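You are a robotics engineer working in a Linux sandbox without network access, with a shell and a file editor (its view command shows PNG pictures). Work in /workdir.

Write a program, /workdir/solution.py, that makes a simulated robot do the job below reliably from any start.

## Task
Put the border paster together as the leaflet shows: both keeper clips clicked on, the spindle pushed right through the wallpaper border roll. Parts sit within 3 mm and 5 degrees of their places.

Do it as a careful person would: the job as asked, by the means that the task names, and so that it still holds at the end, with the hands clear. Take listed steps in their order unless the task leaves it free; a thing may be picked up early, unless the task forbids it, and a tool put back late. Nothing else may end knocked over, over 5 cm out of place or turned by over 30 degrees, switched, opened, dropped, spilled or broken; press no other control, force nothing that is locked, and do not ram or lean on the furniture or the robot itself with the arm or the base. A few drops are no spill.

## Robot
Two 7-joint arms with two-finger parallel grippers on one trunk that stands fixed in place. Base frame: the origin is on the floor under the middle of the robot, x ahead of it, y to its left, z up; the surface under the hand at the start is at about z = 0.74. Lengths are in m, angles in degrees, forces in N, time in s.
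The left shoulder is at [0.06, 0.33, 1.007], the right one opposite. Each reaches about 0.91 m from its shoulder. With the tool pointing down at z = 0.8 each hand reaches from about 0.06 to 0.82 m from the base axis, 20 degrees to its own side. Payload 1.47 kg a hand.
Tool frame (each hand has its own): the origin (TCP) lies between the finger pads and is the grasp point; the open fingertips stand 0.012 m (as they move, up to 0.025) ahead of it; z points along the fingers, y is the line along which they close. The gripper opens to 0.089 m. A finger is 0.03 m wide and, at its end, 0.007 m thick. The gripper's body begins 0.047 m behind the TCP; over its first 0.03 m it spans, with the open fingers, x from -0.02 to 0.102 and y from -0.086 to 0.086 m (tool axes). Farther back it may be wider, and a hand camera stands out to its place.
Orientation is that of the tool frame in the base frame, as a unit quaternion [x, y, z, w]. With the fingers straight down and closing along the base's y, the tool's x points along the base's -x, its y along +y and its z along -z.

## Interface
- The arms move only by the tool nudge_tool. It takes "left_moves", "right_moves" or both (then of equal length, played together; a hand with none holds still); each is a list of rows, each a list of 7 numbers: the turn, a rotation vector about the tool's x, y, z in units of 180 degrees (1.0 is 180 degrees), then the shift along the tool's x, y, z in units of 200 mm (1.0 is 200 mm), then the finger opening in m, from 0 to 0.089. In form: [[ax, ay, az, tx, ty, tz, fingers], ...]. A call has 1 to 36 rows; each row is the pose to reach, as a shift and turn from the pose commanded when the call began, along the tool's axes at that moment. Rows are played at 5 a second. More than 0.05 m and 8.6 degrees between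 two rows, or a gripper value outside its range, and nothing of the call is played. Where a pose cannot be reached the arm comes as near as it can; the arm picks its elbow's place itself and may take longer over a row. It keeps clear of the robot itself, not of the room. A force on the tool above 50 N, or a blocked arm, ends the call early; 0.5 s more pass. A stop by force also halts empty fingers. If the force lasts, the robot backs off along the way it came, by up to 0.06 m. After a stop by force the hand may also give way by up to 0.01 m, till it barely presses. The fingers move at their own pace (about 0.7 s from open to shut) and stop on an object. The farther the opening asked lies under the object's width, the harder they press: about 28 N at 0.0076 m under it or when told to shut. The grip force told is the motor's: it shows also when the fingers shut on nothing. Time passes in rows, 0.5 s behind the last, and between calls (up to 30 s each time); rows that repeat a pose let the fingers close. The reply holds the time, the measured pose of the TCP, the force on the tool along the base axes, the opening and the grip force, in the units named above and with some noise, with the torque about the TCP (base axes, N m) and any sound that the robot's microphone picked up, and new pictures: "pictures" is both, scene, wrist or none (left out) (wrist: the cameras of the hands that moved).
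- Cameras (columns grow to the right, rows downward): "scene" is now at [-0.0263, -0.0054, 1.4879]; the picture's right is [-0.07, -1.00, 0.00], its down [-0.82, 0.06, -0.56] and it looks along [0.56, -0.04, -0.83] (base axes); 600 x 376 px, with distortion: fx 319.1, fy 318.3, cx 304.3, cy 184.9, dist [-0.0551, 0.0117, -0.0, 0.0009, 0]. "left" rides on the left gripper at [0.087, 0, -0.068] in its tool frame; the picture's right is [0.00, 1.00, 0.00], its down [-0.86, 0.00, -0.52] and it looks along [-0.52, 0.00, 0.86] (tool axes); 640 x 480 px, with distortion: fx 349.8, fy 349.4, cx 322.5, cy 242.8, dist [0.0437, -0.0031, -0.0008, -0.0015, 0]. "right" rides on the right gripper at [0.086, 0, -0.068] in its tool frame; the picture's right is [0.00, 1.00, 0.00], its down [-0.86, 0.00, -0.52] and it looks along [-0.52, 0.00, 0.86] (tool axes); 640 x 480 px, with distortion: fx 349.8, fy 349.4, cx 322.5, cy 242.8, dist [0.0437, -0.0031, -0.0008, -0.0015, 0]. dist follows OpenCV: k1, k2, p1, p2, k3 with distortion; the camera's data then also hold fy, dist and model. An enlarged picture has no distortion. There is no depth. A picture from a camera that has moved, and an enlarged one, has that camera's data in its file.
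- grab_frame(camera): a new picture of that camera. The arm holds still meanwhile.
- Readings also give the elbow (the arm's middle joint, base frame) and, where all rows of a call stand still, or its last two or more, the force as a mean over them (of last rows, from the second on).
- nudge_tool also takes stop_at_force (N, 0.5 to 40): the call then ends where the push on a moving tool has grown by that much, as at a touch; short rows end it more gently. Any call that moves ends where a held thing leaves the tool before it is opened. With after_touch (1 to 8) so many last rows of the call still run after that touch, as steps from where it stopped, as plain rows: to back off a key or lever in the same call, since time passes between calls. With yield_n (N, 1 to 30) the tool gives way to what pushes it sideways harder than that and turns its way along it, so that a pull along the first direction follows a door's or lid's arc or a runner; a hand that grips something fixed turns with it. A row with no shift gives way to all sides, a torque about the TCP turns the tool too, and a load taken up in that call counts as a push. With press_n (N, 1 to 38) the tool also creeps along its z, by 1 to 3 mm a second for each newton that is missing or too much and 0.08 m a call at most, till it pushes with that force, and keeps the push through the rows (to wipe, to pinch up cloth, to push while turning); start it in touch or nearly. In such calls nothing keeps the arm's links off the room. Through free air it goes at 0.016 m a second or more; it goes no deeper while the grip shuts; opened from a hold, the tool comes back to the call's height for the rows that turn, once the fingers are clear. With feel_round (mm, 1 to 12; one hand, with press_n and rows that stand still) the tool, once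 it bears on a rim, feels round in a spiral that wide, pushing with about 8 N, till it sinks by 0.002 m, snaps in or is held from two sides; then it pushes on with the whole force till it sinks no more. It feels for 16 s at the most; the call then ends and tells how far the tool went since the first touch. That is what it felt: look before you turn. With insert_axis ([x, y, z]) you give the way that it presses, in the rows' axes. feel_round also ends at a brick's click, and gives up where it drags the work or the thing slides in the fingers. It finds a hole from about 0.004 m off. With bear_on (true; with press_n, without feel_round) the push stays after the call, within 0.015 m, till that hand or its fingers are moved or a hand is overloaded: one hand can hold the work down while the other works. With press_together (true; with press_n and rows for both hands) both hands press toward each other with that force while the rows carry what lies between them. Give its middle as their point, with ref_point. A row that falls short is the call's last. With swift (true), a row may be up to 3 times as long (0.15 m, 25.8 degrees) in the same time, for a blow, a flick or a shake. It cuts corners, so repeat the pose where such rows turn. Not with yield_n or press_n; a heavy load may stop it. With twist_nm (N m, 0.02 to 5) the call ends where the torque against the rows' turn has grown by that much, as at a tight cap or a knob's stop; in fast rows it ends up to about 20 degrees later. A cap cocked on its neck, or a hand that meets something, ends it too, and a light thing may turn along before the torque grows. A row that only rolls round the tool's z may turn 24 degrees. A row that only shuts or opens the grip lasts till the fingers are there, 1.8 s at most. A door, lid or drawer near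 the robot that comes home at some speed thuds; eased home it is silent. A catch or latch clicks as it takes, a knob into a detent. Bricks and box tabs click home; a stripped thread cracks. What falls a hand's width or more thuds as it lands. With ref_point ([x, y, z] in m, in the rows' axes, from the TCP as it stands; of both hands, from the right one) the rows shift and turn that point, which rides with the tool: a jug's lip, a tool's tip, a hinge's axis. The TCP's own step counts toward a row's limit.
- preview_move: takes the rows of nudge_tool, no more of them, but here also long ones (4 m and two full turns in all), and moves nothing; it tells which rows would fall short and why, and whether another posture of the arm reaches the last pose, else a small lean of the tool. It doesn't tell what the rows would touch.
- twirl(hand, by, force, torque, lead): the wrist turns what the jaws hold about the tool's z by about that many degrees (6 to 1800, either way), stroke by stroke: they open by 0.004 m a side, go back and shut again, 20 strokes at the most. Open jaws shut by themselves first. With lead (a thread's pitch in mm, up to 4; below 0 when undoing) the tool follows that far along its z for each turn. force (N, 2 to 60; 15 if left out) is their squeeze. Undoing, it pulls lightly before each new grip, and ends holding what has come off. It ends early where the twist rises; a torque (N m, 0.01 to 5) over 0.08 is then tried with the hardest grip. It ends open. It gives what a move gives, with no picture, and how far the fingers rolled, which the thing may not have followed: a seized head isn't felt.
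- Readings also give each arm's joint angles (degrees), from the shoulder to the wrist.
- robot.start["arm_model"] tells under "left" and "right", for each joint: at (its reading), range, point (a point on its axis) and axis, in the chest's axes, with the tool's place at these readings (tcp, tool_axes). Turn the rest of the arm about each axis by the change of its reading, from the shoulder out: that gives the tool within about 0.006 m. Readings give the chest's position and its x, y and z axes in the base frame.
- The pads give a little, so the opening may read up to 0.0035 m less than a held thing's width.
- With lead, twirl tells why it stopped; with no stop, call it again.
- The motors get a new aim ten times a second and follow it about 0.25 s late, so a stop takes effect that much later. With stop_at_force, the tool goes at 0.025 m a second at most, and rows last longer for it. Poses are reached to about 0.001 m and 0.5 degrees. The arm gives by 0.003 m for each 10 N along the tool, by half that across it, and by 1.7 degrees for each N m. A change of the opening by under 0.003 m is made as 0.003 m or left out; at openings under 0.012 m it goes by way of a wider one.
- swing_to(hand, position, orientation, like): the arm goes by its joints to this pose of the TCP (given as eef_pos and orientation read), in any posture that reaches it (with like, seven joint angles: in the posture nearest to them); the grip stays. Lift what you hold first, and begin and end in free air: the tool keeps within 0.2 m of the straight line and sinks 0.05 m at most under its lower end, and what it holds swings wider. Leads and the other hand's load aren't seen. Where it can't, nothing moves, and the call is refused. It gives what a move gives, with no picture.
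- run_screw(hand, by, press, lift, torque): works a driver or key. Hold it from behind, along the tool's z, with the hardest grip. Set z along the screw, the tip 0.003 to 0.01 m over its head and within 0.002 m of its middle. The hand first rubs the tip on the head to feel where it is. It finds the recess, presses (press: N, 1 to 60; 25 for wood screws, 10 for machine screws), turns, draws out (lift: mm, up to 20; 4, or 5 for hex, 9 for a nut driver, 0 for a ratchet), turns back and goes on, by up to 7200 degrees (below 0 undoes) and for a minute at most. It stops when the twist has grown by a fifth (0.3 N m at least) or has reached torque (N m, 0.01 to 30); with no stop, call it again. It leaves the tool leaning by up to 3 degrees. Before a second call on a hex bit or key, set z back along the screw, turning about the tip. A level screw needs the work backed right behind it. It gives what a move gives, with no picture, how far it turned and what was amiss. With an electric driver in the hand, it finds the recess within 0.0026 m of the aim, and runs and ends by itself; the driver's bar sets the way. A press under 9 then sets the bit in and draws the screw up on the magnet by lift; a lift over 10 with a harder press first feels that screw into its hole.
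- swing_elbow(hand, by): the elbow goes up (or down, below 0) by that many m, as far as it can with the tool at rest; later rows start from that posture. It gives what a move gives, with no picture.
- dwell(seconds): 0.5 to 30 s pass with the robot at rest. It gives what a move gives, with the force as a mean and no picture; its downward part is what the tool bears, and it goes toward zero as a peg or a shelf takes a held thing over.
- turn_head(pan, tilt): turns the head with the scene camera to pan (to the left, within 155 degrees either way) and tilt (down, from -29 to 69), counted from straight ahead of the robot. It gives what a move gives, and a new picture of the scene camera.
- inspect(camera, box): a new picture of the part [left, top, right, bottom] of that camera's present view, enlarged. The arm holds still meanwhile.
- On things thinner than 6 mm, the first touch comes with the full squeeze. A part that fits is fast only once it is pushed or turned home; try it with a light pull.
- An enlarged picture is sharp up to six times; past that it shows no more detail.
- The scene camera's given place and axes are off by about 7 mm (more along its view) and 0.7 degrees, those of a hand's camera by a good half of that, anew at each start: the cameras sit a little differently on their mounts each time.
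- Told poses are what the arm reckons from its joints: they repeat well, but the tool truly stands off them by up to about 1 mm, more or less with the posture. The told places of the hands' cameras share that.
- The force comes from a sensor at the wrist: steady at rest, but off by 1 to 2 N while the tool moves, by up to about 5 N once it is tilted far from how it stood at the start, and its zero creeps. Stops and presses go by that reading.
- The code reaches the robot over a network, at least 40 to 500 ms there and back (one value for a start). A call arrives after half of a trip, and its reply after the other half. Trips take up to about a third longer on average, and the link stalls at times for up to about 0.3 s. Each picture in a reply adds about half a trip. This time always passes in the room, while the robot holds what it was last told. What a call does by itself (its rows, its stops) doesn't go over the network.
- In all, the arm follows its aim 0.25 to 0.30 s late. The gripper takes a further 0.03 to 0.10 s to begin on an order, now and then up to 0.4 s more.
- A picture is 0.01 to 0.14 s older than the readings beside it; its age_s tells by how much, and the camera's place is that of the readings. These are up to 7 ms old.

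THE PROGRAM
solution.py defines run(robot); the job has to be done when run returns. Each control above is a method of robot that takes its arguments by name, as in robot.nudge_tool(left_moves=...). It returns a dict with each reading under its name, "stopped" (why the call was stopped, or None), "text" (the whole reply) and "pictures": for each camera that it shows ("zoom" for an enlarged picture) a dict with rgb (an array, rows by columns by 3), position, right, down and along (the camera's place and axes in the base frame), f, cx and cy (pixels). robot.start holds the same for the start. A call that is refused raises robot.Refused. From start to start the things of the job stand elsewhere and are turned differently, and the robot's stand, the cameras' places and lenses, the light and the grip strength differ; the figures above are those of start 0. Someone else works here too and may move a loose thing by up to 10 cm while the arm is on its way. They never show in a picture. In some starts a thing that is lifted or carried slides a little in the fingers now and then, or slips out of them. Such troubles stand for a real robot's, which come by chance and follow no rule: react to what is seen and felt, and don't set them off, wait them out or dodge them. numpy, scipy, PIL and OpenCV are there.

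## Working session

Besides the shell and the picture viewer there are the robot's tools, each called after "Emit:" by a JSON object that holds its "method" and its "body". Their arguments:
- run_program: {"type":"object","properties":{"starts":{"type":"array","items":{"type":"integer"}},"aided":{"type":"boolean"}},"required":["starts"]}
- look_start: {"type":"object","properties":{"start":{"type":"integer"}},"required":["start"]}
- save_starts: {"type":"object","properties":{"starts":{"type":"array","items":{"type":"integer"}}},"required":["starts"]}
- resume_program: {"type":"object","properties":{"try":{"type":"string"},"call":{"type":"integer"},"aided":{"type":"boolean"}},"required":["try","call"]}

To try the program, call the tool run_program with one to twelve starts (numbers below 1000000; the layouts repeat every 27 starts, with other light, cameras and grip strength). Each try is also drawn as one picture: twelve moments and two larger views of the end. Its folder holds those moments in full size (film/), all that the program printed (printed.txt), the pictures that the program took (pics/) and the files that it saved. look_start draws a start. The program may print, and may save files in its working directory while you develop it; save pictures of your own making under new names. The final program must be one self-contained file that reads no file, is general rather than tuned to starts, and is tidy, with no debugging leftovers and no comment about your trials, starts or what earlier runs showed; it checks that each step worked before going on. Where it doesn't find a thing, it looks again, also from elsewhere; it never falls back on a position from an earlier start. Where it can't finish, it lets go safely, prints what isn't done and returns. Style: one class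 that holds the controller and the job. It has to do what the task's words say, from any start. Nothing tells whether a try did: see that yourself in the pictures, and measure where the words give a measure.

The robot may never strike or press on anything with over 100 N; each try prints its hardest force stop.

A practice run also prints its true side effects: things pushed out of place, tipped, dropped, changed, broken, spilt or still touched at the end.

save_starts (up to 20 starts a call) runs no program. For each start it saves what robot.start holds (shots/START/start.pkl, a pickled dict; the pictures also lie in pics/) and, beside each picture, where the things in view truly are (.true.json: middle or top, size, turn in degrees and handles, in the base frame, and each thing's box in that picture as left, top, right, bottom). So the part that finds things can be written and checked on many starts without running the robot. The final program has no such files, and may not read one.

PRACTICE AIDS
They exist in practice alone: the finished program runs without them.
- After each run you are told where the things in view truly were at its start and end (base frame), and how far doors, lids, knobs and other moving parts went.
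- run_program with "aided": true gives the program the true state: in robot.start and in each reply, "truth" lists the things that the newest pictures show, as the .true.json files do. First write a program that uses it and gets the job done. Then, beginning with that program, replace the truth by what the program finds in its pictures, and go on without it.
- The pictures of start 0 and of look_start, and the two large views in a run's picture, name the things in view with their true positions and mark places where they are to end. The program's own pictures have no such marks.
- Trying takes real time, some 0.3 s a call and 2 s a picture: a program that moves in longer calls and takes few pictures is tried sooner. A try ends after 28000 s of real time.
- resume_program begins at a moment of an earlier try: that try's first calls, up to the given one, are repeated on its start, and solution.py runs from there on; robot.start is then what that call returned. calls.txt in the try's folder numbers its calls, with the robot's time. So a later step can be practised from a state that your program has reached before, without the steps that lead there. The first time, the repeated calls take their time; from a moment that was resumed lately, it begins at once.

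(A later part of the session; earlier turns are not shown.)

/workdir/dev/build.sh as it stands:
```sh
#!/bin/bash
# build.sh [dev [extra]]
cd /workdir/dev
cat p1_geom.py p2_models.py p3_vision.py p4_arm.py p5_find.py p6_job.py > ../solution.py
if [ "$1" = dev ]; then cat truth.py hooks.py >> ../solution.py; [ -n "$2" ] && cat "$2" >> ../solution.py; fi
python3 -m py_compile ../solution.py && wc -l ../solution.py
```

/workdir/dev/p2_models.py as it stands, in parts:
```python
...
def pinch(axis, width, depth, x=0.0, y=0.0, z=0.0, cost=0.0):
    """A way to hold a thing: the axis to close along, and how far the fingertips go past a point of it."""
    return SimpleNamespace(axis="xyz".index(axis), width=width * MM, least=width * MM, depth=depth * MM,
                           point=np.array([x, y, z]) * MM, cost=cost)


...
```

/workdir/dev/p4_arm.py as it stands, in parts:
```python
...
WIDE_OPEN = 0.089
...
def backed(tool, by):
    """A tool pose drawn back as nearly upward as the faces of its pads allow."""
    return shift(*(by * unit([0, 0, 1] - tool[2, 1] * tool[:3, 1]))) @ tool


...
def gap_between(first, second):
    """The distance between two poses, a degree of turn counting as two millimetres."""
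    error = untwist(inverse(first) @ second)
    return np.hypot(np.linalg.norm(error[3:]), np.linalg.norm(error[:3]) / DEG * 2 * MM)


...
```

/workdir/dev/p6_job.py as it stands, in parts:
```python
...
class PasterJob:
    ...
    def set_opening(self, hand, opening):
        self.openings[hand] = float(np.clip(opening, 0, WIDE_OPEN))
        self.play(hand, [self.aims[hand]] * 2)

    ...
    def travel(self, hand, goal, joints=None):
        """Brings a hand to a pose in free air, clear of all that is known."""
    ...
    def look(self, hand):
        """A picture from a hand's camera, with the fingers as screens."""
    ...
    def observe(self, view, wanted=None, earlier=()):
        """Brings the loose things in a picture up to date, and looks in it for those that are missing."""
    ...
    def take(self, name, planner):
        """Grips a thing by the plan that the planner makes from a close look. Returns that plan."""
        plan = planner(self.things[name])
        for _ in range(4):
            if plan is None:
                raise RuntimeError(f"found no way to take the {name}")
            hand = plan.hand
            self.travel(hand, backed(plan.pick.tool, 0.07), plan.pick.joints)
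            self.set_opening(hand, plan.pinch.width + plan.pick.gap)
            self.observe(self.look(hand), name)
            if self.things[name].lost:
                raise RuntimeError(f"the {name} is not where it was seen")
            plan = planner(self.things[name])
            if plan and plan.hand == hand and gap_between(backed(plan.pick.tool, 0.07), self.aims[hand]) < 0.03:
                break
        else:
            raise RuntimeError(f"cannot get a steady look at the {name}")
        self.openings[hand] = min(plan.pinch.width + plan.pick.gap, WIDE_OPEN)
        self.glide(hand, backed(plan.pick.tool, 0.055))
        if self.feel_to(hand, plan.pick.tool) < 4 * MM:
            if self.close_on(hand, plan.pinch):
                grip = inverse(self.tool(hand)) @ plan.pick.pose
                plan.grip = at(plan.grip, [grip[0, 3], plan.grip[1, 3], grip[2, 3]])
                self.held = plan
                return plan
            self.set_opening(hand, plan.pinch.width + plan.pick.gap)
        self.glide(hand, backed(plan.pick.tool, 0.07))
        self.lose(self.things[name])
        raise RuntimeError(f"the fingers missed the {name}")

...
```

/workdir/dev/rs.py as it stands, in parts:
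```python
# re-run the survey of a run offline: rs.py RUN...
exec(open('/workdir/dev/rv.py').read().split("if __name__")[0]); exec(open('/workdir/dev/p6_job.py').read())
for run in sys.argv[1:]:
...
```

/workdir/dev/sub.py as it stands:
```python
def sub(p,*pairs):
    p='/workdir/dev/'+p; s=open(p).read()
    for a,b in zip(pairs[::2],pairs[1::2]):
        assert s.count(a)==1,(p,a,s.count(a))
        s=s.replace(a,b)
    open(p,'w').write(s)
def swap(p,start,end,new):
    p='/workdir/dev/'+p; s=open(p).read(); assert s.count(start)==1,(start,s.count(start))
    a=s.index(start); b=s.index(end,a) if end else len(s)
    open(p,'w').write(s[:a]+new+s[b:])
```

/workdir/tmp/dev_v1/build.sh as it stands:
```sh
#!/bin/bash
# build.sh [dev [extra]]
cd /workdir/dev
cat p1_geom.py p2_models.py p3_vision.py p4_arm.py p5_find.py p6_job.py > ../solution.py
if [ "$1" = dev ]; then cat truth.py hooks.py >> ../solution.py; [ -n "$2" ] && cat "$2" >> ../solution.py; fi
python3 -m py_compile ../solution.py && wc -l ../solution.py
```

View /workdir/tmp/v.png

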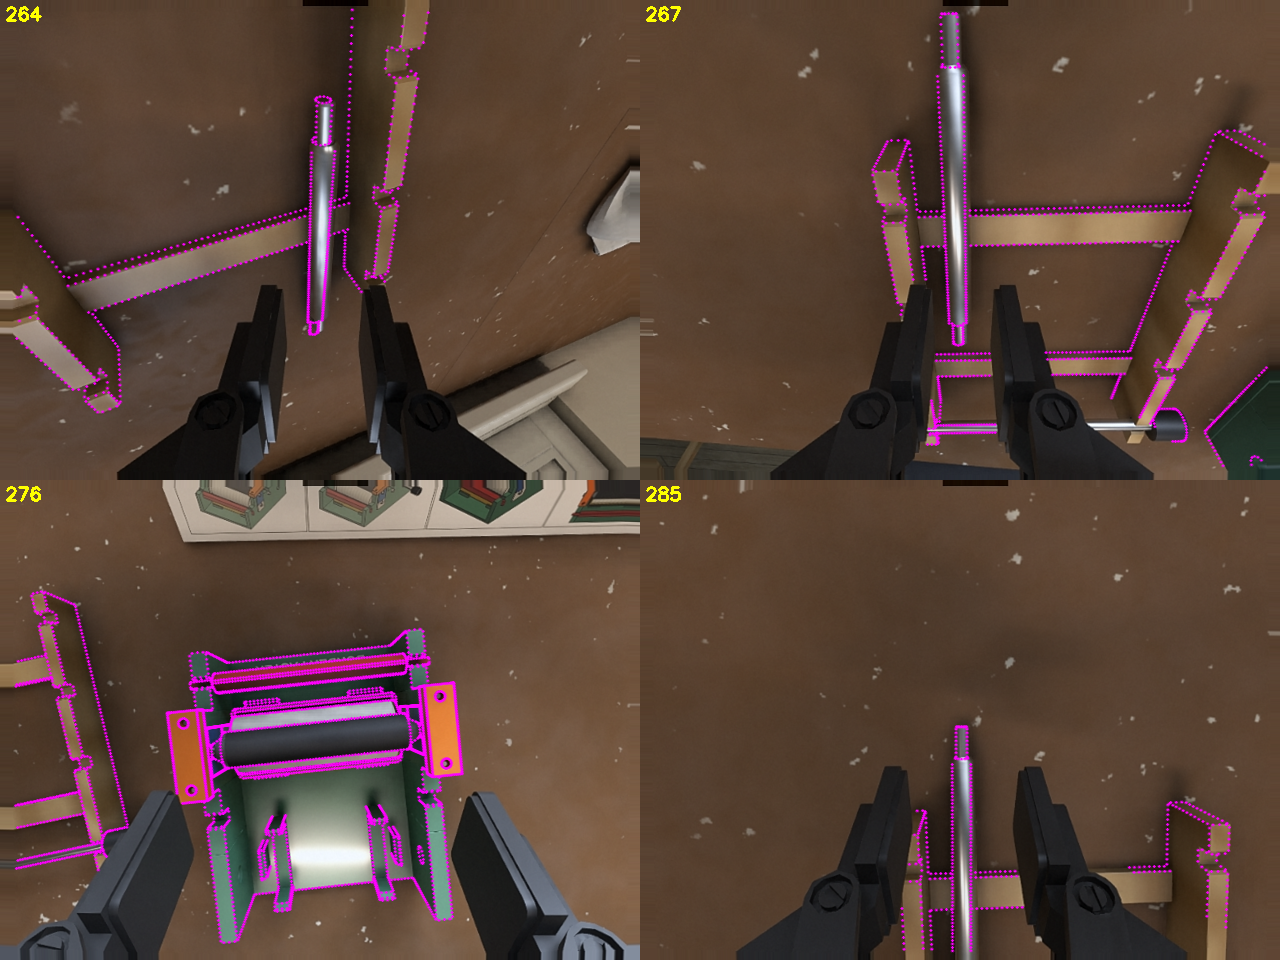

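```bash
cd /workdir; cat > tmp/e.py <<'EOF'
exec(open('/workdir/dev/sub.py').read())
swap('p6_job.py', '''        plan = planner(self.things[name])
        for _ in range(4):''', '''        self.openings[hand] = min(plan.pinch.width + plan.pick.gap, WIDE_OPEN)''', '''        plan, hand = planner(self.things[name]), None
        for looks in range(4):
            if plan is None:
                raise RuntimeError(f"found no way to take the {name}")
            if plan.hand == hand and gap_between(backed(plan.pick.tool, 0.07), self.aims[hand]) < 0.03:
                break
            hand = plan.hand
            self.travel(hand, backed(plan.pick.tool, 0.07), plan.pick.joints)
            self.set_opening(hand, plan.pinch.width + plan.pick.gap)
            if looks < 3:
                self.observe(self.look(hand), name)
                if self.things[name].lost:
                    raise RuntimeError(f"the {name} is not where it was seen")
                plan = planner(self.things[name])
''')
EOF
cat dev/sub.py; python3 tmp/e.py; grep -n "def take(self" -A24 dev/p6_job.py; cat dev/hooks.py
```

```text
def sub(p,*pairs):
    p='/workdir/dev/'+p; s=open(p).read()
    for a,b in zip(pairs[::2],pairs[1::2]):
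        assert s.count(a)==1,(p,a,s.count(a))
        s=s.replace(a,b)
    open(p,'w').write(s)
def swap(p,start,end,new):
    p='/workdir/dev/'+p; s=open(p).read(); assert s.count(start)==1,(start,s.count(start))
    a=s.index(start); b=s.index(end,a) if end else len(s)
    open(p,'w').write(s[:a]+new+s[b:])
555:    def take(self, name, planner):
556-        """Grips a thing by the plan that the planner makes from a close look. Returns that plan."""
557-        plan, hand = planner(self.things[name]), None
558-        for looks in range(4):
559-            if plan is None:
560-                raise RuntimeError(f"found no way to take the {name}")
561-            if plan.hand == hand and gap_between(backed(plan.pick.tool, 0.07), self.aims[hand]) < 0.03:
562-                break
563-            hand = plan.hand
564-            self.travel(hand, backed(plan.pick.tool, 0.07), plan.pick.joints)
565-            self.set_opening(hand, plan.pinch.width + plan.pick.gap)
566-            if looks < 3:
567-                self.observe(self.look(hand), name)
568-                if self.things[name].lost:
569-                    raise RuntimeError(f"the {name} is not where it was seen")
570-                plan = planner(self.things[name])
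571-        self.openings[hand] = min(plan.pinch.width + plan.pick.gap, WIDE_OPEN)
572-        self.glide(hand, backed(plan.pick.tool, 0.055))
573-        if self.feel_to(hand, plan.pick.tool) < 4 * MM:
574-            if self.close_on(hand, plan.pinch):
575-                grip = inverse(self.tool(hand)) @ plan.pick.pose
576-                plan.grip = at(plan.grip, [grip[0, 3], plan.grip[1, 3], grip[2, 3]])
577-                self.held = plan
578-                return plan
579-            self.set_opening(hand, plan.pinch.width + plan.pick.gap)


# ================= development hooks =================
import pickle, time, traceback
np.set_printoptions(precision=2, suppress=True, linewidth=220)
LOG = open('log.txt', 'w'); VIEWS = []; JOB = None
def log(*a):
    print(f"[{JOB.state['time']:.0f}]" if JOB else '', *a, file=LOG, flush=True)
def err6(A, B):
    e = untwist(inverse(A) @ B); return np.r_[e[3:] / MM, e[:3] / DEG].round(1).tolist()
class Spy:
    def __init__(s, robot): s.r = robot; s.start = robot.start; s.Refused = robot.Refused; s.n = 0; s.truth = robot.start.get('truth'); s.snap = True
    def __getattr__(s, name):
        def call(**k):
            try: r = getattr(s.r, name)(**k)
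            except s.r.Refused as e: log('   REFUSED', name, str(e)[:200]); raise
            s.n += 1
            if r.get('truth'): s.truth = r['truth']
            h = k.get('hand') or ('left' if 'left_moves' in k else 'right')
            if r.get('stopped') and 'as much as was asked' not in r['stopped'] and 'feel_round' not in k: log(f'   #{s.n} stop', r['stopped'][:90], r[h + '_contact_force'])
            for l in r['text'].split('\n'):
                if 'sound' in l or 'heard' in l or 'microphone' in l: log(f'   #{s.n}', l[:120])
            return r
        return call
def wrap(name, before=None, after=None):
    f = getattr(PasterJob, name)
    def g(self, *a, **k):
        if before: before(self, *a, **k)
        r = f(self, *a, **k)
        if after: after(self, r, *a, **k)
        return r
    setattr(PasterJob, name, g)
def a_look(self, v, hand, *a, **k):
    v.n = self.robot.n
    VIEWS.append(dict(n=v.n, hand=hand, pose=v.pose, tool=v.tool, doubt=v.doubt, tint=v.tint, g=self.opening(hand), table=self.table, truth=self.robot.truth, held=self.held and (self.held.name, self.held.grip.copy()),
                      before={n: (t.kind.name, t.pose.copy(), t.lost, t.place is not None) for n, t in self.things.items()}))
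def note(self):
    if VIEWS: VIEWS[-1]['after'] = {n: (t.kind.name, t.pose.copy(), t.lost, t.place is not None) for n, t in self.things.items()}
wrap('look', after=a_look)
def terr(self, t):
    tr = self.robot.truth
    if not tr: return ''
    c = [T for n, T, _ in true_poses(tr if isinstance(tr, list) else tr['things']) if n == t.kind.name]
    if not c: return '?'
    T = min(c, key=lambda T: np.linalg.norm((T - t.pose)[:3, 3])); return ((t.pose - T)[:3, 3] / MM).round().astype(int).tolist()
def b_dis(s, views, names, earlier=()): s.known = {n: t for n, t in s.things.items() if not t.lost}
def a_dis(s, r, views, names, earlier=()):
    note(s); new = [f"{n}{terr(s, t)}" for n, t in s.things.items() if not t.lost and s.known.get(n) is not t]
    un = [n for n in s.unfound() if n in names and n not in ('pot', 'leaflet')]
    if new: log(f'  #{s.robot.n} discover', 'new', *new, 'unfound', un)
wrap('discover', before=b_dis, after=a_dis)
def a_obs(s, r, v, wanted=None, earlier=()):
    b = VIEWS[-1]['before']
    moved = [f"{n}{np.linalg.norm((b[n][1] - t.pose)[:3, 3]) * 1000:.0f}" for n, t in s.things.items() if n in b and np.linalg.norm((b[n][1] - t.pose)[:3, 3]) > 0.004]
    e = terr(s, s.things[wanted]) if wanted in s.things else ''
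    if moved or e == '?' or (e and max(map(abs, e)) > 1): log(f'  #{v.n} observe', wanted, e, 'moved', *moved)
wrap('observe', after=a_obs)
wrap('calibrate', after=lambda s, r, h: log('mount', h, err6(CAMERA_MOUNT, s.mounts[h]), 'table', round(s.table, 4), 'frame', s.frame.pose[:3, 3] / MM, round(heading(s.frame.pose[:, 0]), 2), terr(s, s.frame)))
wrap('fit_part', before=lambda s, t, p: log('STEP', t.name, f'#{s.robot.n}'))
wrap('set_aside', before=lambda s, t, p: log('ASIDE', t.name, f'#{s.robot.n}', (p[:3, 3] / MM).round(), round(heading(p[:, 0]))))
wrap('choose_drag', after=lambda s, r, st: log('DRAG', f'#{s.robot.n}', r[0].point / MM, err6(np.eye(4), r[1][-1])))
wrap('drag_frame', after=lambda s, r, st: log('  dragged', s.frame.pose[:3, 3] / MM, round(heading(s.frame.pose[:, 0]), 2), terr(s, s.frame)))
wrap('search', before=lambda s, n: n in s.unfound() and log('SEARCH', n, f'#{s.robot.n}'))
def a_take(s, p, *a):
    z = p.pick.tool[:3, 2]; log(f'  took {p.hand} cost {getattr(p, "cost", 0):.1f} tilt {angle(z, np.array([0, 0, -1.])):.0f} gaps {p.pick.gap*1000:.0f}/{p.put.gap*1000 if hasattr(p, "put") else 0:.0f} g {s.opening(p.hand)*1000:.1f} F {s.state[p.hand+"_grip_force"]} q {p.pick.joints.round().astype(int).tolist()}')
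wrap('take', after=a_take)
def lag(s, hand): return ((s.tool(hand) - s.aims[hand])[:3, 3] @ s.frame.pose[:3, :3] / MM).round(1).tolist()
def a_round(s, r, hand, force): log(f'   #{s.robot.n} ROUND', [l[-32:] for l in s.state['text'].split('\n') if 'first touch' in l], (s.state['stopped'] or '')[30:80])
wrap('feel_round', after=a_round)
wrap('press_till_snap', after=lambda s, r, h: log(f'   #{s.robot.n} press', r, s.state[h + '_contact_force'], 'lag', lag(s, h)))
wrap('ease', after=lambda s, r, h: log(f'   #{s.robot.n} eased', s.state[h + '_contact_force']))
_play = PasterJob.play
def play(s, hand, poses, **o):
    r = _play(s, hand, poses, **o)
    if s.held and s.held.name == 'frame': log(f'   #{s.robot.n} dragplay', len(poses), s.state[hand + '_contact_force'], s.state[hand + '_ft_torque'], 'lag', err6(s.aims[hand], s.tool(hand)))
    return r
PasterJob.play = play
def snapshot(s, steps):
    d = {k: v for k, v in vars(s).items() if k not in ('robot', 'state', 'known')}
    d['things'] = {n: SimpleNamespace(**{**vars(t), 'kind': SimpleNamespace(name=t.kind.name), 'view': SimpleNamespace(**{**vars(t.view), 'layers': {}, 'free': None})}) for n, t in s.things.items()}
    d['kinds'] = None; d['roster'] = {n: SimpleNamespace(name=k.name) for n, k in s.roster.items()}
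    if SNAP: pickle.dump((d, len(steps), [h for h in HANDS if s.mounts[h] is CAMERA_MOUNT]), open(f'state_{s.robot.n}.pkl', 'wb'))
SNAP = True
wrap('advance', before=lambda s, st: any(np.allclose(t.place[:3, 3], st[0][1][:3, 3]) for t in s.fitted()) or snapshot(s, st))
RESUME = None
def resumed(robot):
    d, n, _ = pickle.load(open(RESUME, 'rb')); job = PasterJob.__new__(PasterJob); vars(job).update(d)
    job.robot, job.state, job.kinds = robot, robot.start, make_kinds()
    job.roster = {k: job.kinds[v.name] for k, v in job.roster.items()}
    for t in job.things.values(): t.kind = job.kinds[t.kind.name]
    job.frame.kind.shape.riders = [(p.kind.shape, p.place) for p in job.fitted()]
    job.left = [(job.kinds[name], place) for name, place in make_steps()][-n:]
    return job
def a_feel(s, r, hand, *a, **k):
    if s.state['stopped'] or r > 0.002: log(f'   #{s.robot.n} feel', k.get('force', 6), 'stop' if s.state['stopped'] else 'ran', f'short {r * 1000:.1f}', s.state[hand + '_contact_force'])
wrap('feel_to', after=a_feel)
_fh = fit_held
def fit_held(view, kind, grip, things, *a):
    f = _fh(view, kind, grip, things, *a); e = err6(view.tool @ shift(z=0.01), f.pose @ inverse(grip) @ shift(z=0.01))
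    JOB.lastheld = f"#{view.n} held {f.share:.2f}/{f.count} slid {[e[0], e[2], e[4]]}"; return f
wrap('measure_held', after=lambda s, r: note(s))
wrap('lift', after=lambda s, r: log('  at lift', s.lastheld))
def b_mf(s, v): s.f0 = s.frame.pose.copy()
def a_mf(s, r, v):
    note(s); h = s.held; e = err6(s.f0, s.frame.pose)
    if h: log(' ', s.lastheld, *(['frame', e] if max(map(abs, e)) > 0.6 else []), 'off', err6(s.frame.pose @ h.place, s.things[h.name].pose) if hasattr(h, 'place') else '', 'lag', lag(s, h.hand))
wrap('measure_frame', before=b_mf, after=a_mf)
_fe = fit_edges
def fit_edges(*a, **k):
    global LASTFIT
    LASTFIT = _fe(*a, **k); return LASTFIT
wrap('is_seen_at', after=lambda s, r, t, p, v: log(f'  #{s.robot.n}', 'fitted' if r else 'NOTSEEN', f'{LASTFIT.share:.2f}/{LASTFIT.count}', err6(s.frame.pose @ p, LASTFIT.pose), 'true', terr(s, t)))
_ft = find_tumbled
def find_tumbled(views, kind, *a):
    t0 = time.process_time(); f = _ft(views, kind, *a); tr = [(t['centre'], t['yaw'], t.get('tilt')) for n, T, t in true_poses(JOB.robot.truth or []) if n == kind.name]
    log(f'  #{JOB.robot.n} TUMBLED', kind.name, f and f'{f.pose[:3, 3].round(3).tolist()} yaw {heading(f.pose[:, 0]):.0f} tilt {angle(f.pose[:3, 2], np.array([0, 0, 1.])):.0f} slope {f.pose[2, 0]:.2f} {f.share:.2f}/{f.count}', 'true', tr, f'{time.process_time() - t0:.0f}s')
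    return f
_print = print
def print(*a, **k):
    _print(*a, **k)
    if 'file' not in k: log('PRINT', *a)
def run(robot):
    global JOB
    JOB = resumed(Spy(robot)) if RESUME else PasterJob(Spy(robot)); t0 = time.process_time()
    try: MAIN(JOB)
    except Exception: log(traceback.format_exc()); _print('CRASH')
    import resource; log('END cpu', round(time.process_time() - t0), 'MB', resource.getrusage(0).ru_maxrss // 1024)
    pickle.dump([{k: x for k, x in v.items() if k != 'view'} for v in VIEWS], open('views.pkl', 'wb'))
MAIN = lambda job: job.finish(job.work(job.left)) if RESUME else job.run()
def watch(s, v):
    tr = s.robot.truth
    if not tr or v.doubt != SHARP: return
    for n, T, t in true_poses(tr):
        c = [x for x in s.things.values() if x.kind.name == n]
        if len(c) == s.kinds[n].count and n != 'leaflet' and not (s.held and s.things[s.held.name].kind.name == n):
            d = min(np.linalg.norm((x.pose - T)[:3, 3]) for x in c)
            key = (n, tuple((T[:3, 3] * 100).round()))
            if d > 0.012 and key not in SEEN: SEEN.add(key); log(f'  #{v.n} TRUTH', n, f'is {d * 1000:.0f} off, at', t['centre'], t['yaw'], t.get('tilt'))
SEEN = set()
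wrap('look', after=lambda s, v, h: watch(s, v))
wrap('close_on', after=lambda s, r, h, p: r or log(f'   #{s.robot.n} CLOSED at {s.opening(h) * 1000:.1f} for {p.least * 1000:.1f}..{p.width * 1000:.1f}', s.state[h + '_grip_force'], s.state[h + '_contact_force']))
wrap('hand_over', after=lambda s, r, t: r and log(f'   #{s.robot.n} HANDED OVER', terr(s, t)))
```

```bash
cd /workdir; dev/build.sh dev; cat dev/lg.sh
```

```text
2316 ../solution.py
#!/bin/bash
# lg.sh RUN [from-pattern [lines]] : log, shortened
f=/workdir/runs/$1/log.txt
if [ -n "$2" ]; then grep -m1 -A${3:-40} -- "$2" $f | cut -c1-190; else grep -E "PRINT|TRUTH|TUMBLED|DROP|ASIDE|DRAG|drag|SEARCH|END|REFUSED|Error|stop stopped" $f | cut -c1-170; fi
```

Emit:
{"method": "run_program", "body": {"starts": [162,163,164,166,167,168]}}

```text
start 162: the program ran to its end; ended at 1026 s after 507 calls; force stops 0; side effects: none; picture: runs/025_start162/film.png
truly, at the start (base frame, m): paster frame middle [0.479, -0.03, 0.791], turned -90.0 degrees; paste trough middle [0.508, -0.271, 0.756], turned 106.0 degrees; white bearing block middle [0.605, -0.265, 0.752], turned -82.0 degrees; blue bearing block middle [0.499, -0.167, 0.757], turned -81.0 degrees; white bearing block middle [0.696, -0.265, 0.752], turned 118.0 degrees; blue bearing block middle [0.389, -0.359, 0.757], turned 50.0 degrees; ribbed paste roller middle [0.31, 0.046, 0.762], turned -81.0 degrees; press roller middle [0.427, 0.252, 0.772], turned -78.0 degrees; guide rod middle [0.588, 0.286, 0.75], turned 26.0 degrees; roll spindle middle [0.546, 0.269, 0.772], turned -78.0 degrees; wiper bar middle [0.312, -0.15, 0.75], turned 73.0 degrees; wallpaper border roll middle [0.593, -0.465, 0.766], turned -18.0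 degrees; keeper clip middle [0.322, -0.306, 0.746], turned 105.0 degrees; keeper clip middle [0.45, -0.431, 0.746], turned -107.0 degrees; roller rest middle [0.452, 0.257, 0.758], turned -78.0 degrees; yellow tester pot middle [0.445, -0.56, 0.755], turned -60.0 degrees
truly, at the end (base frame, m): paster frame middle [0.478, -0.03, 0.791], turned -90.0 degrees; paste trough middle [0.443, -0.031, 0.764], turned -90.0 degrees; blue bearing block middle [0.444, -0.108, 0.817], turned -89.0 degrees; white bearing block middle [0.444, -0.108, 0.788], turned -90.0 degrees; blue bearing block middle [0.443, 0.048, 0.817], turned -90.0 degrees; ribbed paste roller middle [0.444, -0.031, 0.792], turned 90.0 degrees; press roller middle [0.444, -0.029, 0.826], turned 91.0 degrees; guide rod middle [0.494, -0.03, 0.8], turned -89.0 degrees; roll spindle middle [0.546, -0.037, 0.784], turned -89.0 degrees; wiper bar middle [0.396, -0.03, 0.796], turned -90.0 degrees; wallpaper border roll middle [0.546, -0.028, 0.785], turned -90.0 degrees; keeper clip middle [0.444, -0.109, 0.84], turned 90.0 degrees; keeper clip middle [0.443, 0.047, 0.84], turned 90.0 degrees; yellow tester pot middle [0.445, -0.56, 0.755], turned -60.0 degrees; green mailer left inner wall middle [0.386, -0.676, 0.741], turned to -0.0 degrees (shut 90.0, open 0.0); green mailer left wall top middle [0.386, -0.705, 0.741], turned to -0.0 degrees (shut 90.0, open 0.0)
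truly, parts that move: green mailer left inner wall turns from 90 (shut) to 0 (open) degrees: -0 at the start, -0 to -0 on the way, -0 at the end; green mailer left lid wing turns from 90 (shut) to 0 (open) degrees: 0 at the start, 0 to 0 on the way, 0 at the end; green mailer left wall top turns from 90 (shut) to 0 (open) degrees: -0 at the start, -0 to -0 on the way, -0 at the end
Setback: the white block 1 does not go into its place.
Setback: the fingers missed the white block 1.
The paster is put together.

start 163: the program ran to its end; ended at 591 s after 325 calls; force stops 0; side effects: none; picture: runs/025_start163/film.png
truly, at the start (base frame, m): paster frame middle [0.421, 0.008, 0.791], turned -89.0 degrees; paste trough middle [0.414, -0.205, 0.756], turned -92.0 degrees; white bearing block middle [0.262, -0.044, 0.752], turned -99.0 degrees; blue bearing block middle [0.348, -0.342, 0.757], turned -137.0 degrees; white bearing block middle [0.372, -0.398, 0.752], turned -82.0 degrees; blue bearing block middle [0.264, 0.011, 0.757], turned 171.0 degrees; ribbed paste roller middle [0.377, 0.262, 0.772], turned -80.0 degrees; press roller middle [0.446, 0.274, 0.772], turned -80.0 degrees; guide rod middle [0.256, 0.259, 0.747], turned 113.0 degrees; roll spindle middle [0.565, 0.288, 0.772], turned -80.0 degrees; wiper bar middle [0.607, -0.228, 0.75], turned 89.0 degrees; wallpaper border roll middle [0.448, -0.46, 0.766], turned 86.0 degrees; keeper clip middle [0.264, -0.322, 0.746], turned -77.0 degrees; keeper clip middle [0.309, -0.459, 0.746], turned -71.0 degrees; roller rest middle [0.47, 0.279, 0.758], turned -80.0 degrees; leaflet middle [0.761, -0.022, 0.873], turned -91.0 degrees
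truly, at the end (base frame, m): paster frame middle [0.421, 0.008, 0.791], turned -89.0 degrees; paste trough middle [0.386, 0.008, 0.764], turned 91.0 degrees; white bearing block middle [0.385, 0.086, 0.788], turned 91.0 degrees; blue bearing block middle [0.387, -0.07, 0.817], turned -89.0 degrees; white bearing block middle [0.387, -0.07, 0.788], turned 91.0 degrees; ribbed paste roller middle [0.386, 0.009, 0.792], turned 91.0 degrees; press roller middle [0.386, 0.009, 0.826], turned 91.0 degrees; guide rod middle [0.437, 0.009, 0.8], turned -89.0 degrees; roll spindle middle [0.489, 0.003, 0.784], turned -89.0 degrees; wiper bar middle [0.338, 0.007, 0.796], turned -89.0 degrees; wallpaper border roll middle [0.49, 0.01, 0.785], turned -89.0 degrees; keeper clip middle [0.385, 0.086, 0.84], turned 91.0 degrees; keeper clip middle [0.387, -0.07, 0.84], turned -89.0 degrees; yellow tester pot middle [0.395, -0.56, 0.755], turned -60.0 degrees; green mailer left inner wall middle [0.336, -0.676, 0.741], turned to -0.0 degrees (shut 90.0, open 0.0); green mailer left wall top middle [0.336, -0.705, 0.741], turned to -0.0 degrees (shut 90.0, open 0.0)
truly, parts that move: green mailer left inner wall turns from 90 (shut) to 0 (open) degrees: -0 at the start, -0 to -0 on the way, -0 at the end; green mailer left wall top turns from 90 (shut) to 0 (open) degrees: -0 at the start, -0 to -0 on the way, -0 at the end
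The paster is put together.

start 164: the program ran to its end; ended at 796 s after 390 calls; force stops 0; side effects: none; picture: runs/025_start164/film.png
truly, at the start (base frame, m): paster frame middle [0.417, -0.071, 0.791], turned -90.0 degrees; paste trough middle [0.477, -0.268, 0.756], turned -94.0 degrees; white bearing block middle [0.391, -0.199, 0.752], turned -32.0 degrees; blue bearing block middle [0.369, 0.059, 0.757], turned -81.0 degrees; white bearing block middle [0.25, 0.072, 0.752], turned 175.0 degrees; blue bearing block middle [0.345, -0.511, 0.757], turned 16.0 degrees; ribbed paste roller middle [0.272, 0.249, 0.772], turned -107.0 degrees; press roller middle [0.339, 0.228, 0.772], turned -107.0 degrees; guide rod middle [0.551, 0.133, 0.747], turned 84.0 degrees; roll spindle middle [0.452, 0.186, 0.772], turned -107.0 degrees; wiper bar middle [0.386, -0.385, 0.75], turned -2.0 degrees; wallpaper border roll middle [0.504, -0.49, 0.766], turned -58.0 degrees; keeper clip middle [0.271, -0.211, 0.746], turned 172.0 degrees; keeper clip middle [0.32, -0.339, 0.746], turned 99.0 degrees; roller rest middle [0.363, 0.221, 0.758], turned -107.0 degrees; leaflet middle [0.73, 0.018, 0.873], turned -101.0 degrees
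truly, at the end (base frame, m): paster frame middle [0.417, -0.071, 0.791], turned -90.0 degrees; paste trough middle [0.382, -0.071, 0.764], turned 90.0 degrees; white bearing block middle [0.382, -0.149, 0.788], turned 90.0 degrees; blue bearing block middle [0.382, -0.15, 0.817], turned 90.0 degrees; blue bearing block middle [0.382, 0.007, 0.817], turned -90.0 degrees; ribbed paste roller middle [0.382, -0.072, 0.792], turned 90.0 degrees; press roller middle [0.382, -0.071, 0.826], turned 90.0 degrees; guide rod middle [0.433, -0.07, 0.8], turned -90.0 degrees; roll spindle middle [0.485, -0.078, 0.784], turned -90.0 degrees; wiper bar middle [0.334, -0.071, 0.796], turned -90.0 degrees; wallpaper border roll middle [0.486, -0.072, 0.785], turned 90.0 degrees; keeper clip middle [0.382, -0.149, 0.84], turned 90.0 degrees; keeper clip middle [0.382, 0.007, 0.84], turned 90.0 degrees; yellow tester pot middle [0.395, -0.61, 0.755], turned -60.0 degrees; white work shorts middle [0.466, 0.727, 0.773], its own corners (two of the hem, then the upper outer ends) [[0.418, 0.737, 0.741], [0.424, 0.62, 0.741], [0.533, 0.606, 0.745], [0.559, 0.755, 0.743]], the middle of its top edge [0.487, 0.651, 0.741], 18% lying open; green mailer left inner wall middle [0.336, -0.726, 0.741], turned to -0.0 degrees (shut 90.0, open 0.0)
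truly, parts that move: green mailer left inner wall turns from 90 (shut) to 0 (open) degrees: -0 at the start, -0 to -0 on the way, -0 at the end
Setback: the trough has slid in the fingers.
The paster is put together.

start 166: the program ran to its end; ended at 750 s after 365 calls; force stops 0; side effects: none; picture: runs/025_start166/film.png
truly, at the start (base frame, m): paster frame middle [0.524, -0.049, 0.791], turned -103.0 degrees; paste trough middle [0.335, -0.5, 0.756], turned -137.0 degrees; white bearing block middle [0.355, -0.218, 0.752], turned 157.0 degrees; blue bearing block middle [0.343, -0.129, 0.757], turned -55.0 degrees; white bearing block middle [0.335, 0.111, 0.752], turned 180.0 degrees; blue bearing block middle [0.353, 0.038, 0.757], turned 113.0 degrees; ribbed paste roller middle [0.314, 0.294, 0.772], turned -107.0 degrees; press roller middle [0.381, 0.273, 0.772], turned -107.0 degrees; guide rod middle [0.612, 0.178, 0.747], turned -92.0 degrees; roll spindle middle [0.493, 0.231, 0.772], turned -107.0 degrees; wiper bar middle [0.574, -0.234, 0.75], turned 0.0 degrees; wallpaper border roll middle [0.553, -0.484, 0.766], turned 25.0 degrees; keeper clip middle [0.404, -0.311, 0.746], turned 172.0 degrees; keeper clip middle [0.427, -0.385, 0.746], turned -94.0 degrees; roller rest middle [0.404, 0.266, 0.758], turned -107.0 degrees
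truly, at the end (base frame, m): paster frame middle [0.524, -0.049, 0.791], turned -103.0 degrees; paste trough middle [0.491, -0.04, 0.764], turned 77.0 degrees; blue bearing block middle [0.473, -0.117, 0.817], turned 77.0 degrees; white bearing block middle [0.508, 0.035, 0.788], turned 77.0 degrees; blue bearing block middle [0.508, 0.035, 0.817], turned -103.0 degrees; ribbed paste roller middle [0.49, -0.041, 0.792], turned 77.0 degrees; press roller middle [0.49, -0.042, 0.826], turned 77.0 degrees; guide rod middle [0.54, -0.053, 0.8], turned 77.0 degrees; roll spindle middle [0.589, -0.071, 0.784], turned -103.0 degrees; wiper bar middle [0.444, -0.03, 0.796], turned -104.0 degrees; wallpaper border roll middle [0.591, -0.064, 0.785], turned -103.0 degrees; keeper clip middle [0.508, 0.035, 0.84], turned -103.0 degrees; keeper clip middle [0.472, -0.117, 0.84], turned 77.0 degrees; yellow tester pot middle [0.445, -0.56, 0.755], turned -60.0 degrees; green mailer left inner wall middle [0.386, -0.676, 0.741], turned to -0.0 degrees (shut 90.0, open 0.0); green mailer left wall top middle [0.386, -0.705, 0.741], turned to -0.0 degrees (shut 90.0, open 0.0)
truly, parts that move: green mailer left inner wall turns from 90 (shut) to 0 (open) degrees: -0 at the start, -0 to -0 on the way, -0 at the end; green mailer left wall top turns from 90 (shut) to 0 (open) degrees: -0 at the start, -0 to -0 on the way, -0 at the end
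Setback: the fingers missed the white block 2.
The paster is put together.

start 167: the program ran to its end; ended at 832 s after 411 calls; force stops 0; side effects: none; picture: runs/025_start167/film.png
truly, at the start (base frame, m): paster frame middle [0.426, 0.078, 0.791], turned 15.0 degrees; paste trough middle [0.484, -0.144, 0.756], turned 84.0 degrees; white bearing block middle [0.287, 0.204, 0.752], turned -7.0 degrees; blue bearing block middle [0.295, -0.159, 0.757], turned 163.0 degrees; white bearing block middle [0.288, 0.007, 0.752], turned 173.0 degrees; blue bearing block middle [0.352, -0.197, 0.757], turned -149.0 degrees; ribbed paste roller middle [0.359, 0.409, 0.772], turned -108.0 degrees; press roller middle [0.425, 0.388, 0.772], turned -108.0 degrees; guide rod middle [0.509, 0.356, 0.753], turned 26.0 degrees; roll spindle middle [0.537, 0.344, 0.772], turned -108.0 degrees; wiper bar middle [0.587, -0.151, 0.75], turned -121.0 degrees; wallpaper border roll middle [0.475, -0.358, 0.766], turned 77.0 degrees; keeper clip middle [0.359, -0.131, 0.746], turned -44.0 degrees; keeper clip middle [0.386, -0.282, 0.746], turned 177.0 degrees; roller rest middle [0.449, 0.38, 0.758], turned -108.0 degrees
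truly, at the end (base frame, m): paster frame middle [0.419, 0.063, 0.791], turned 28.0 degrees; paste trough middle [0.436, 0.031, 0.764], turned -153.0 degrees; white bearing block middle [0.367, -0.005, 0.788], turned -152.0 degrees; blue bearing block middle [0.505, 0.068, 0.817], turned -152.0 degrees; blue bearing block middle [0.367, -0.005, 0.817], turned -152.0 degrees; ribbed paste roller middle [0.436, 0.032, 0.792], turned -152.0 degrees; press roller middle [0.435, 0.031, 0.826], turned -152.0 degrees; guide rod middle [0.412, 0.077, 0.8], turned 28.0 degrees; roll spindle middle [0.393, 0.126, 0.784], turned 28.0 degrees; wiper bar middle [0.457, -0.011, 0.796], turned 28.0 degrees; wallpaper border roll middle [0.387, 0.123, 0.785], turned 28.0 degrees; keeper clip middle [0.367, -0.005, 0.84], turned 28.0 degrees; keeper clip middle [0.505, 0.068, 0.84], turned -152.0 degrees; green mailer left wall top middle [0.386, -0.605, 0.741], turned to -0.0 degrees (shut 90.0, open 0.0); green mailer left inner wall middle [0.386, -0.576, 0.741], turned to -0.0 degrees (shut 90.0, open 0.0); green mailer left outer wall middle [0.386, -0.635, 0.741], turned to -0.0 degrees (shut 90.0, open 0.0)
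truly, parts that move: green mailer left wall top turns from 90 (shut) to 0 (open) degrees: -0 at the start, -0 to -0 on the way, -0 at the end; green mailer left inner wall turns from 90 (shut) to 0 (open) degrees: -0 at the start, -0 to -0 on the way, -0 at the end; green mailer left outer wall turns from 90 (shut) to 0 (open) degrees: -0 at the start, -0 to -0 on the way, -0 at the end
Setback: the fingers missed the trough.
Setback: the rod did not stay at its place.
The paster is put together.

start 168: the program ran to its end; ended at 988 s after 425 calls; force stops 0; side effects: none; picture: runs/025_start168/film.png
truly, at the start (base frame, m): paster frame middle [0.732, -0.006, 0.791], turned -95.0 degrees; paste trough middle [0.702, -0.23, 0.756], turned -90.0 degrees; white bearing block middle [0.614, -0.375, 0.752], turned -80.0 degrees; blue bearing block middle [0.495, -0.03, 0.757], turned -15.0 degrees; white bearing block middle [0.562, -0.066, 0.752], turned 53.0 degrees; blue bearing block middle [0.827, -0.251, 0.757], turned -77.0 degrees; ribbed paste roller middle [0.525, 0.245, 0.772], turned -86.0 degrees; press roller middle [0.595, 0.25, 0.772], turned -86.0 degrees; guide rod middle [0.686, 0.279, 0.753], turned -1.0 degrees; roll spindle middle [0.715, 0.251, 0.772], turned -86.0 degrees; wiper bar middle [0.763, -0.231, 0.75], turned -92.0 degrees; wallpaper border roll middle [0.743, -0.423, 0.766], turned -50.0 degrees; keeper clip middle [0.591, -0.24, 0.746], turned -41.0 degrees; keeper clip middle [0.528, -0.331, 0.746], turned -116.0 degrees; roller rest middle [0.62, 0.252, 0.758], turned -86.0 degrees
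truly, at the end (base frame, m): paster frame middle [0.719, -0.015, 0.791], turned -108.0 degrees; paste trough middle [0.685, -0.004, 0.764], turned 72.0 degrees; blue bearing block middle [0.71, 0.07, 0.817], turned 72.0 degrees; white bearing block middle [0.71, 0.07, 0.788], turned 72.0 degrees; ribbed paste roller middle [0.685, -0.005, 0.792], turned -108.0 degrees; press roller middle [0.686, -0.005, 0.826], turned -108.0 degrees; guide rod middle [0.734, -0.02, 0.8], turned -108.0 degrees; roll spindle middle [0.781, -0.042, 0.784], turned -108.0 degrees; wiper bar middle [0.64, 0.01, 0.796], turned 72.0 degrees; wallpaper border roll middle [0.783, -0.035, 0.785], turned 72.0 degrees; keeper clip middle [0.661, -0.078, 0.84], turned 72.0 degrees; keeper clip middle [0.71, 0.07, 0.84], turned -108.0 degrees; green mailer left front ear middle [0.515, -0.745, 0.741], turned to -0.0 degrees (shut 90.0, open 0.0); green mailer left inner wall middle [0.586, -0.676, 0.741], turned to -0.0 degrees (shut 90.0, open 0.0); green mailer left wall top middle [0.586, -0.705, 0.741], turned to -0.0 degrees (shut 90.0, open 0.0); green mailer left outer wall middle [0.586, -0.735, 0.741], turned to -0.0 degrees (shut 90.0, open 0.0)
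truly, parts that move: green mailer left front ear turns from 90 (shut) to 0 (open) degrees: -0 at the start, -0 to -0 on the way, -0 at the end; green mailer left inner wall turns from 90 (shut) to 0 (open) degrees: -0 at the start, -0 to -0 on the way, -0 at the end; green mailer left wall top turns from 90 (shut) to 0 (open) degrees: -0 at the start, -0 to -0 on the way, -0 at the end; green mailer left outer wall turns from 90 (shut) to 0 (open) degrees: -0 at the start, -0 to -0 on the way, -0 at the end
Setback: found no way for the arm.
Setback: the rod slipped out of the fingers.
The paster is put together.
```

```bash
cd /workdir; for s in 162 163 164 166 167 168; do echo == $s; dev/lg.sh 025_start$s; done; grep -h "at lift" runs/025*/log.txt | awk '{print $6}' | sort | head -20 | tr '\n' ' '
```

```text
== 162
[338] PRINT Setback: the white block 1 does not go into its place.
[352] SEARCH frame #150
[373] PRINT Setback: the fingers missed the white block 1.
[373] SEARCH frame #161
[377] SEARCH white block 1 #164
[390]   #171 TUMBLED white block [0.648, -0.257, 0.751] yaw 132 tilt 1 slope -0.01 0.72/1133 true [] 7s
[802] ASIDE spindle #386 [360. 231. 772.] -78
[1026] PRINT The paster is put together.
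[1026] END cpu 353 MB 433
== 163
[591] PRINT The paster is put together.
[591] END cpu 285 MB 278
== 164
[132] PRINT Setback: the trough has slid in the fingers.
[149] SEARCH frame #58
[152] SEARCH trough #61
[167]   #68 TUMBLED trough [0.478, -0.266, 0.756] yaw 86 tilt 0 slope 0.00 0.84/1277 true [] 6s
[391] ASIDE blue block 2 #177 [ 507. -252.  758.] -90
[796] PRINT The paster is put together.
[796] END cpu 395 MB 439
== 166
[175] PRINT Setback: the fingers missed the white block 2.
[175] SEARCH frame #69
[180] SEARCH white block 2 #72
[202]   #79 TUMBLED white block [0.421, 0.085, 0.752] yaw -11 tilt 1 slope -0.01 0.67/973 true [] 7s
[750] PRINT The paster is put together.
[750] END cpu 244 MB 442
== 167
[126] PRINT Setback: the fingers missed the trough.
[126] SEARCH frame #46
[129] SEARCH trough #49
[143]   #56 TUMBLED trough [0.433, -0.173, 0.756] yaw -102 tilt 1 slope 0.02 0.69/1340 true [] 7s
[566] ASIDE spindle #277 [356. 402. 771.] -108
[633] DRAG #313 [-78.  60.  64.] [-7.5, -12.9, 0.0, 0.0, 0.0, 15.0]
[650]    #320 dragplay 14 [-1.5, 5.7, 1.2] [-0.16, 0.07, -0.72] lag [0.9, -0.3, 0.5, -0.1, 0.4, 1.2]
[655]   dragged [419.2   62.5  740.48] 27.89 
[770] PRINT Setback: the rod did not stay at its place.
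[770] SEARCH frame #382
[784] SEARCH rod #388
[832] PRINT The paster is put together.
[832] END cpu 472 MB 438
== 168
[191]    REFUSED swing_to it found no way there; nothing moved
[441]    REFUSED swing_to it found no way there; nothing moved
[441] PRINT Setback: found no way for the arm.
[458] SEARCH frame #194
[635] ASIDE spindle #291 [525. 238. 772.] -86
[672] ASIDE rod #307 [594. 250. 772.] -86
[748]    #332 stop stopped in row 4 (right hand): the held thing left the tool; the commanded pose is now the [-0.2, 0.8, 0.6]
[750] PRINT Setback: the rod slipped out of the fingers.
[750] SEARCH frame #332
[755] SEARCH rod #335
[830] DRAG #361 [78. 60. 64.] [7.5, -12.9, 0.0, 0.0, 0.0, -15.0]
[857]    #368 dragplay 14 [3.3, -1.4, 1.3] [-0.21, 0.1, 0.79] lag [2.5, 0.3, -0.3, 0.4, 0.3, -1.4]
[862]   dragged [718.59 -14.94 740.36] -108.28 
[988] PRINT The paster is put together.
[988] END cpu 440 MB 272
0.00/0 0.73/398 0.75/411 0.76/100 0.78/316 0.80/100 0.80/197 0.80/383 0.82/283 0.82/314 0.82/387 0.83/239 0.84/235 0.84/245 0.84/383 0.85/162 0.85/206 0.86/157 0.86/245 0.86/257 
```

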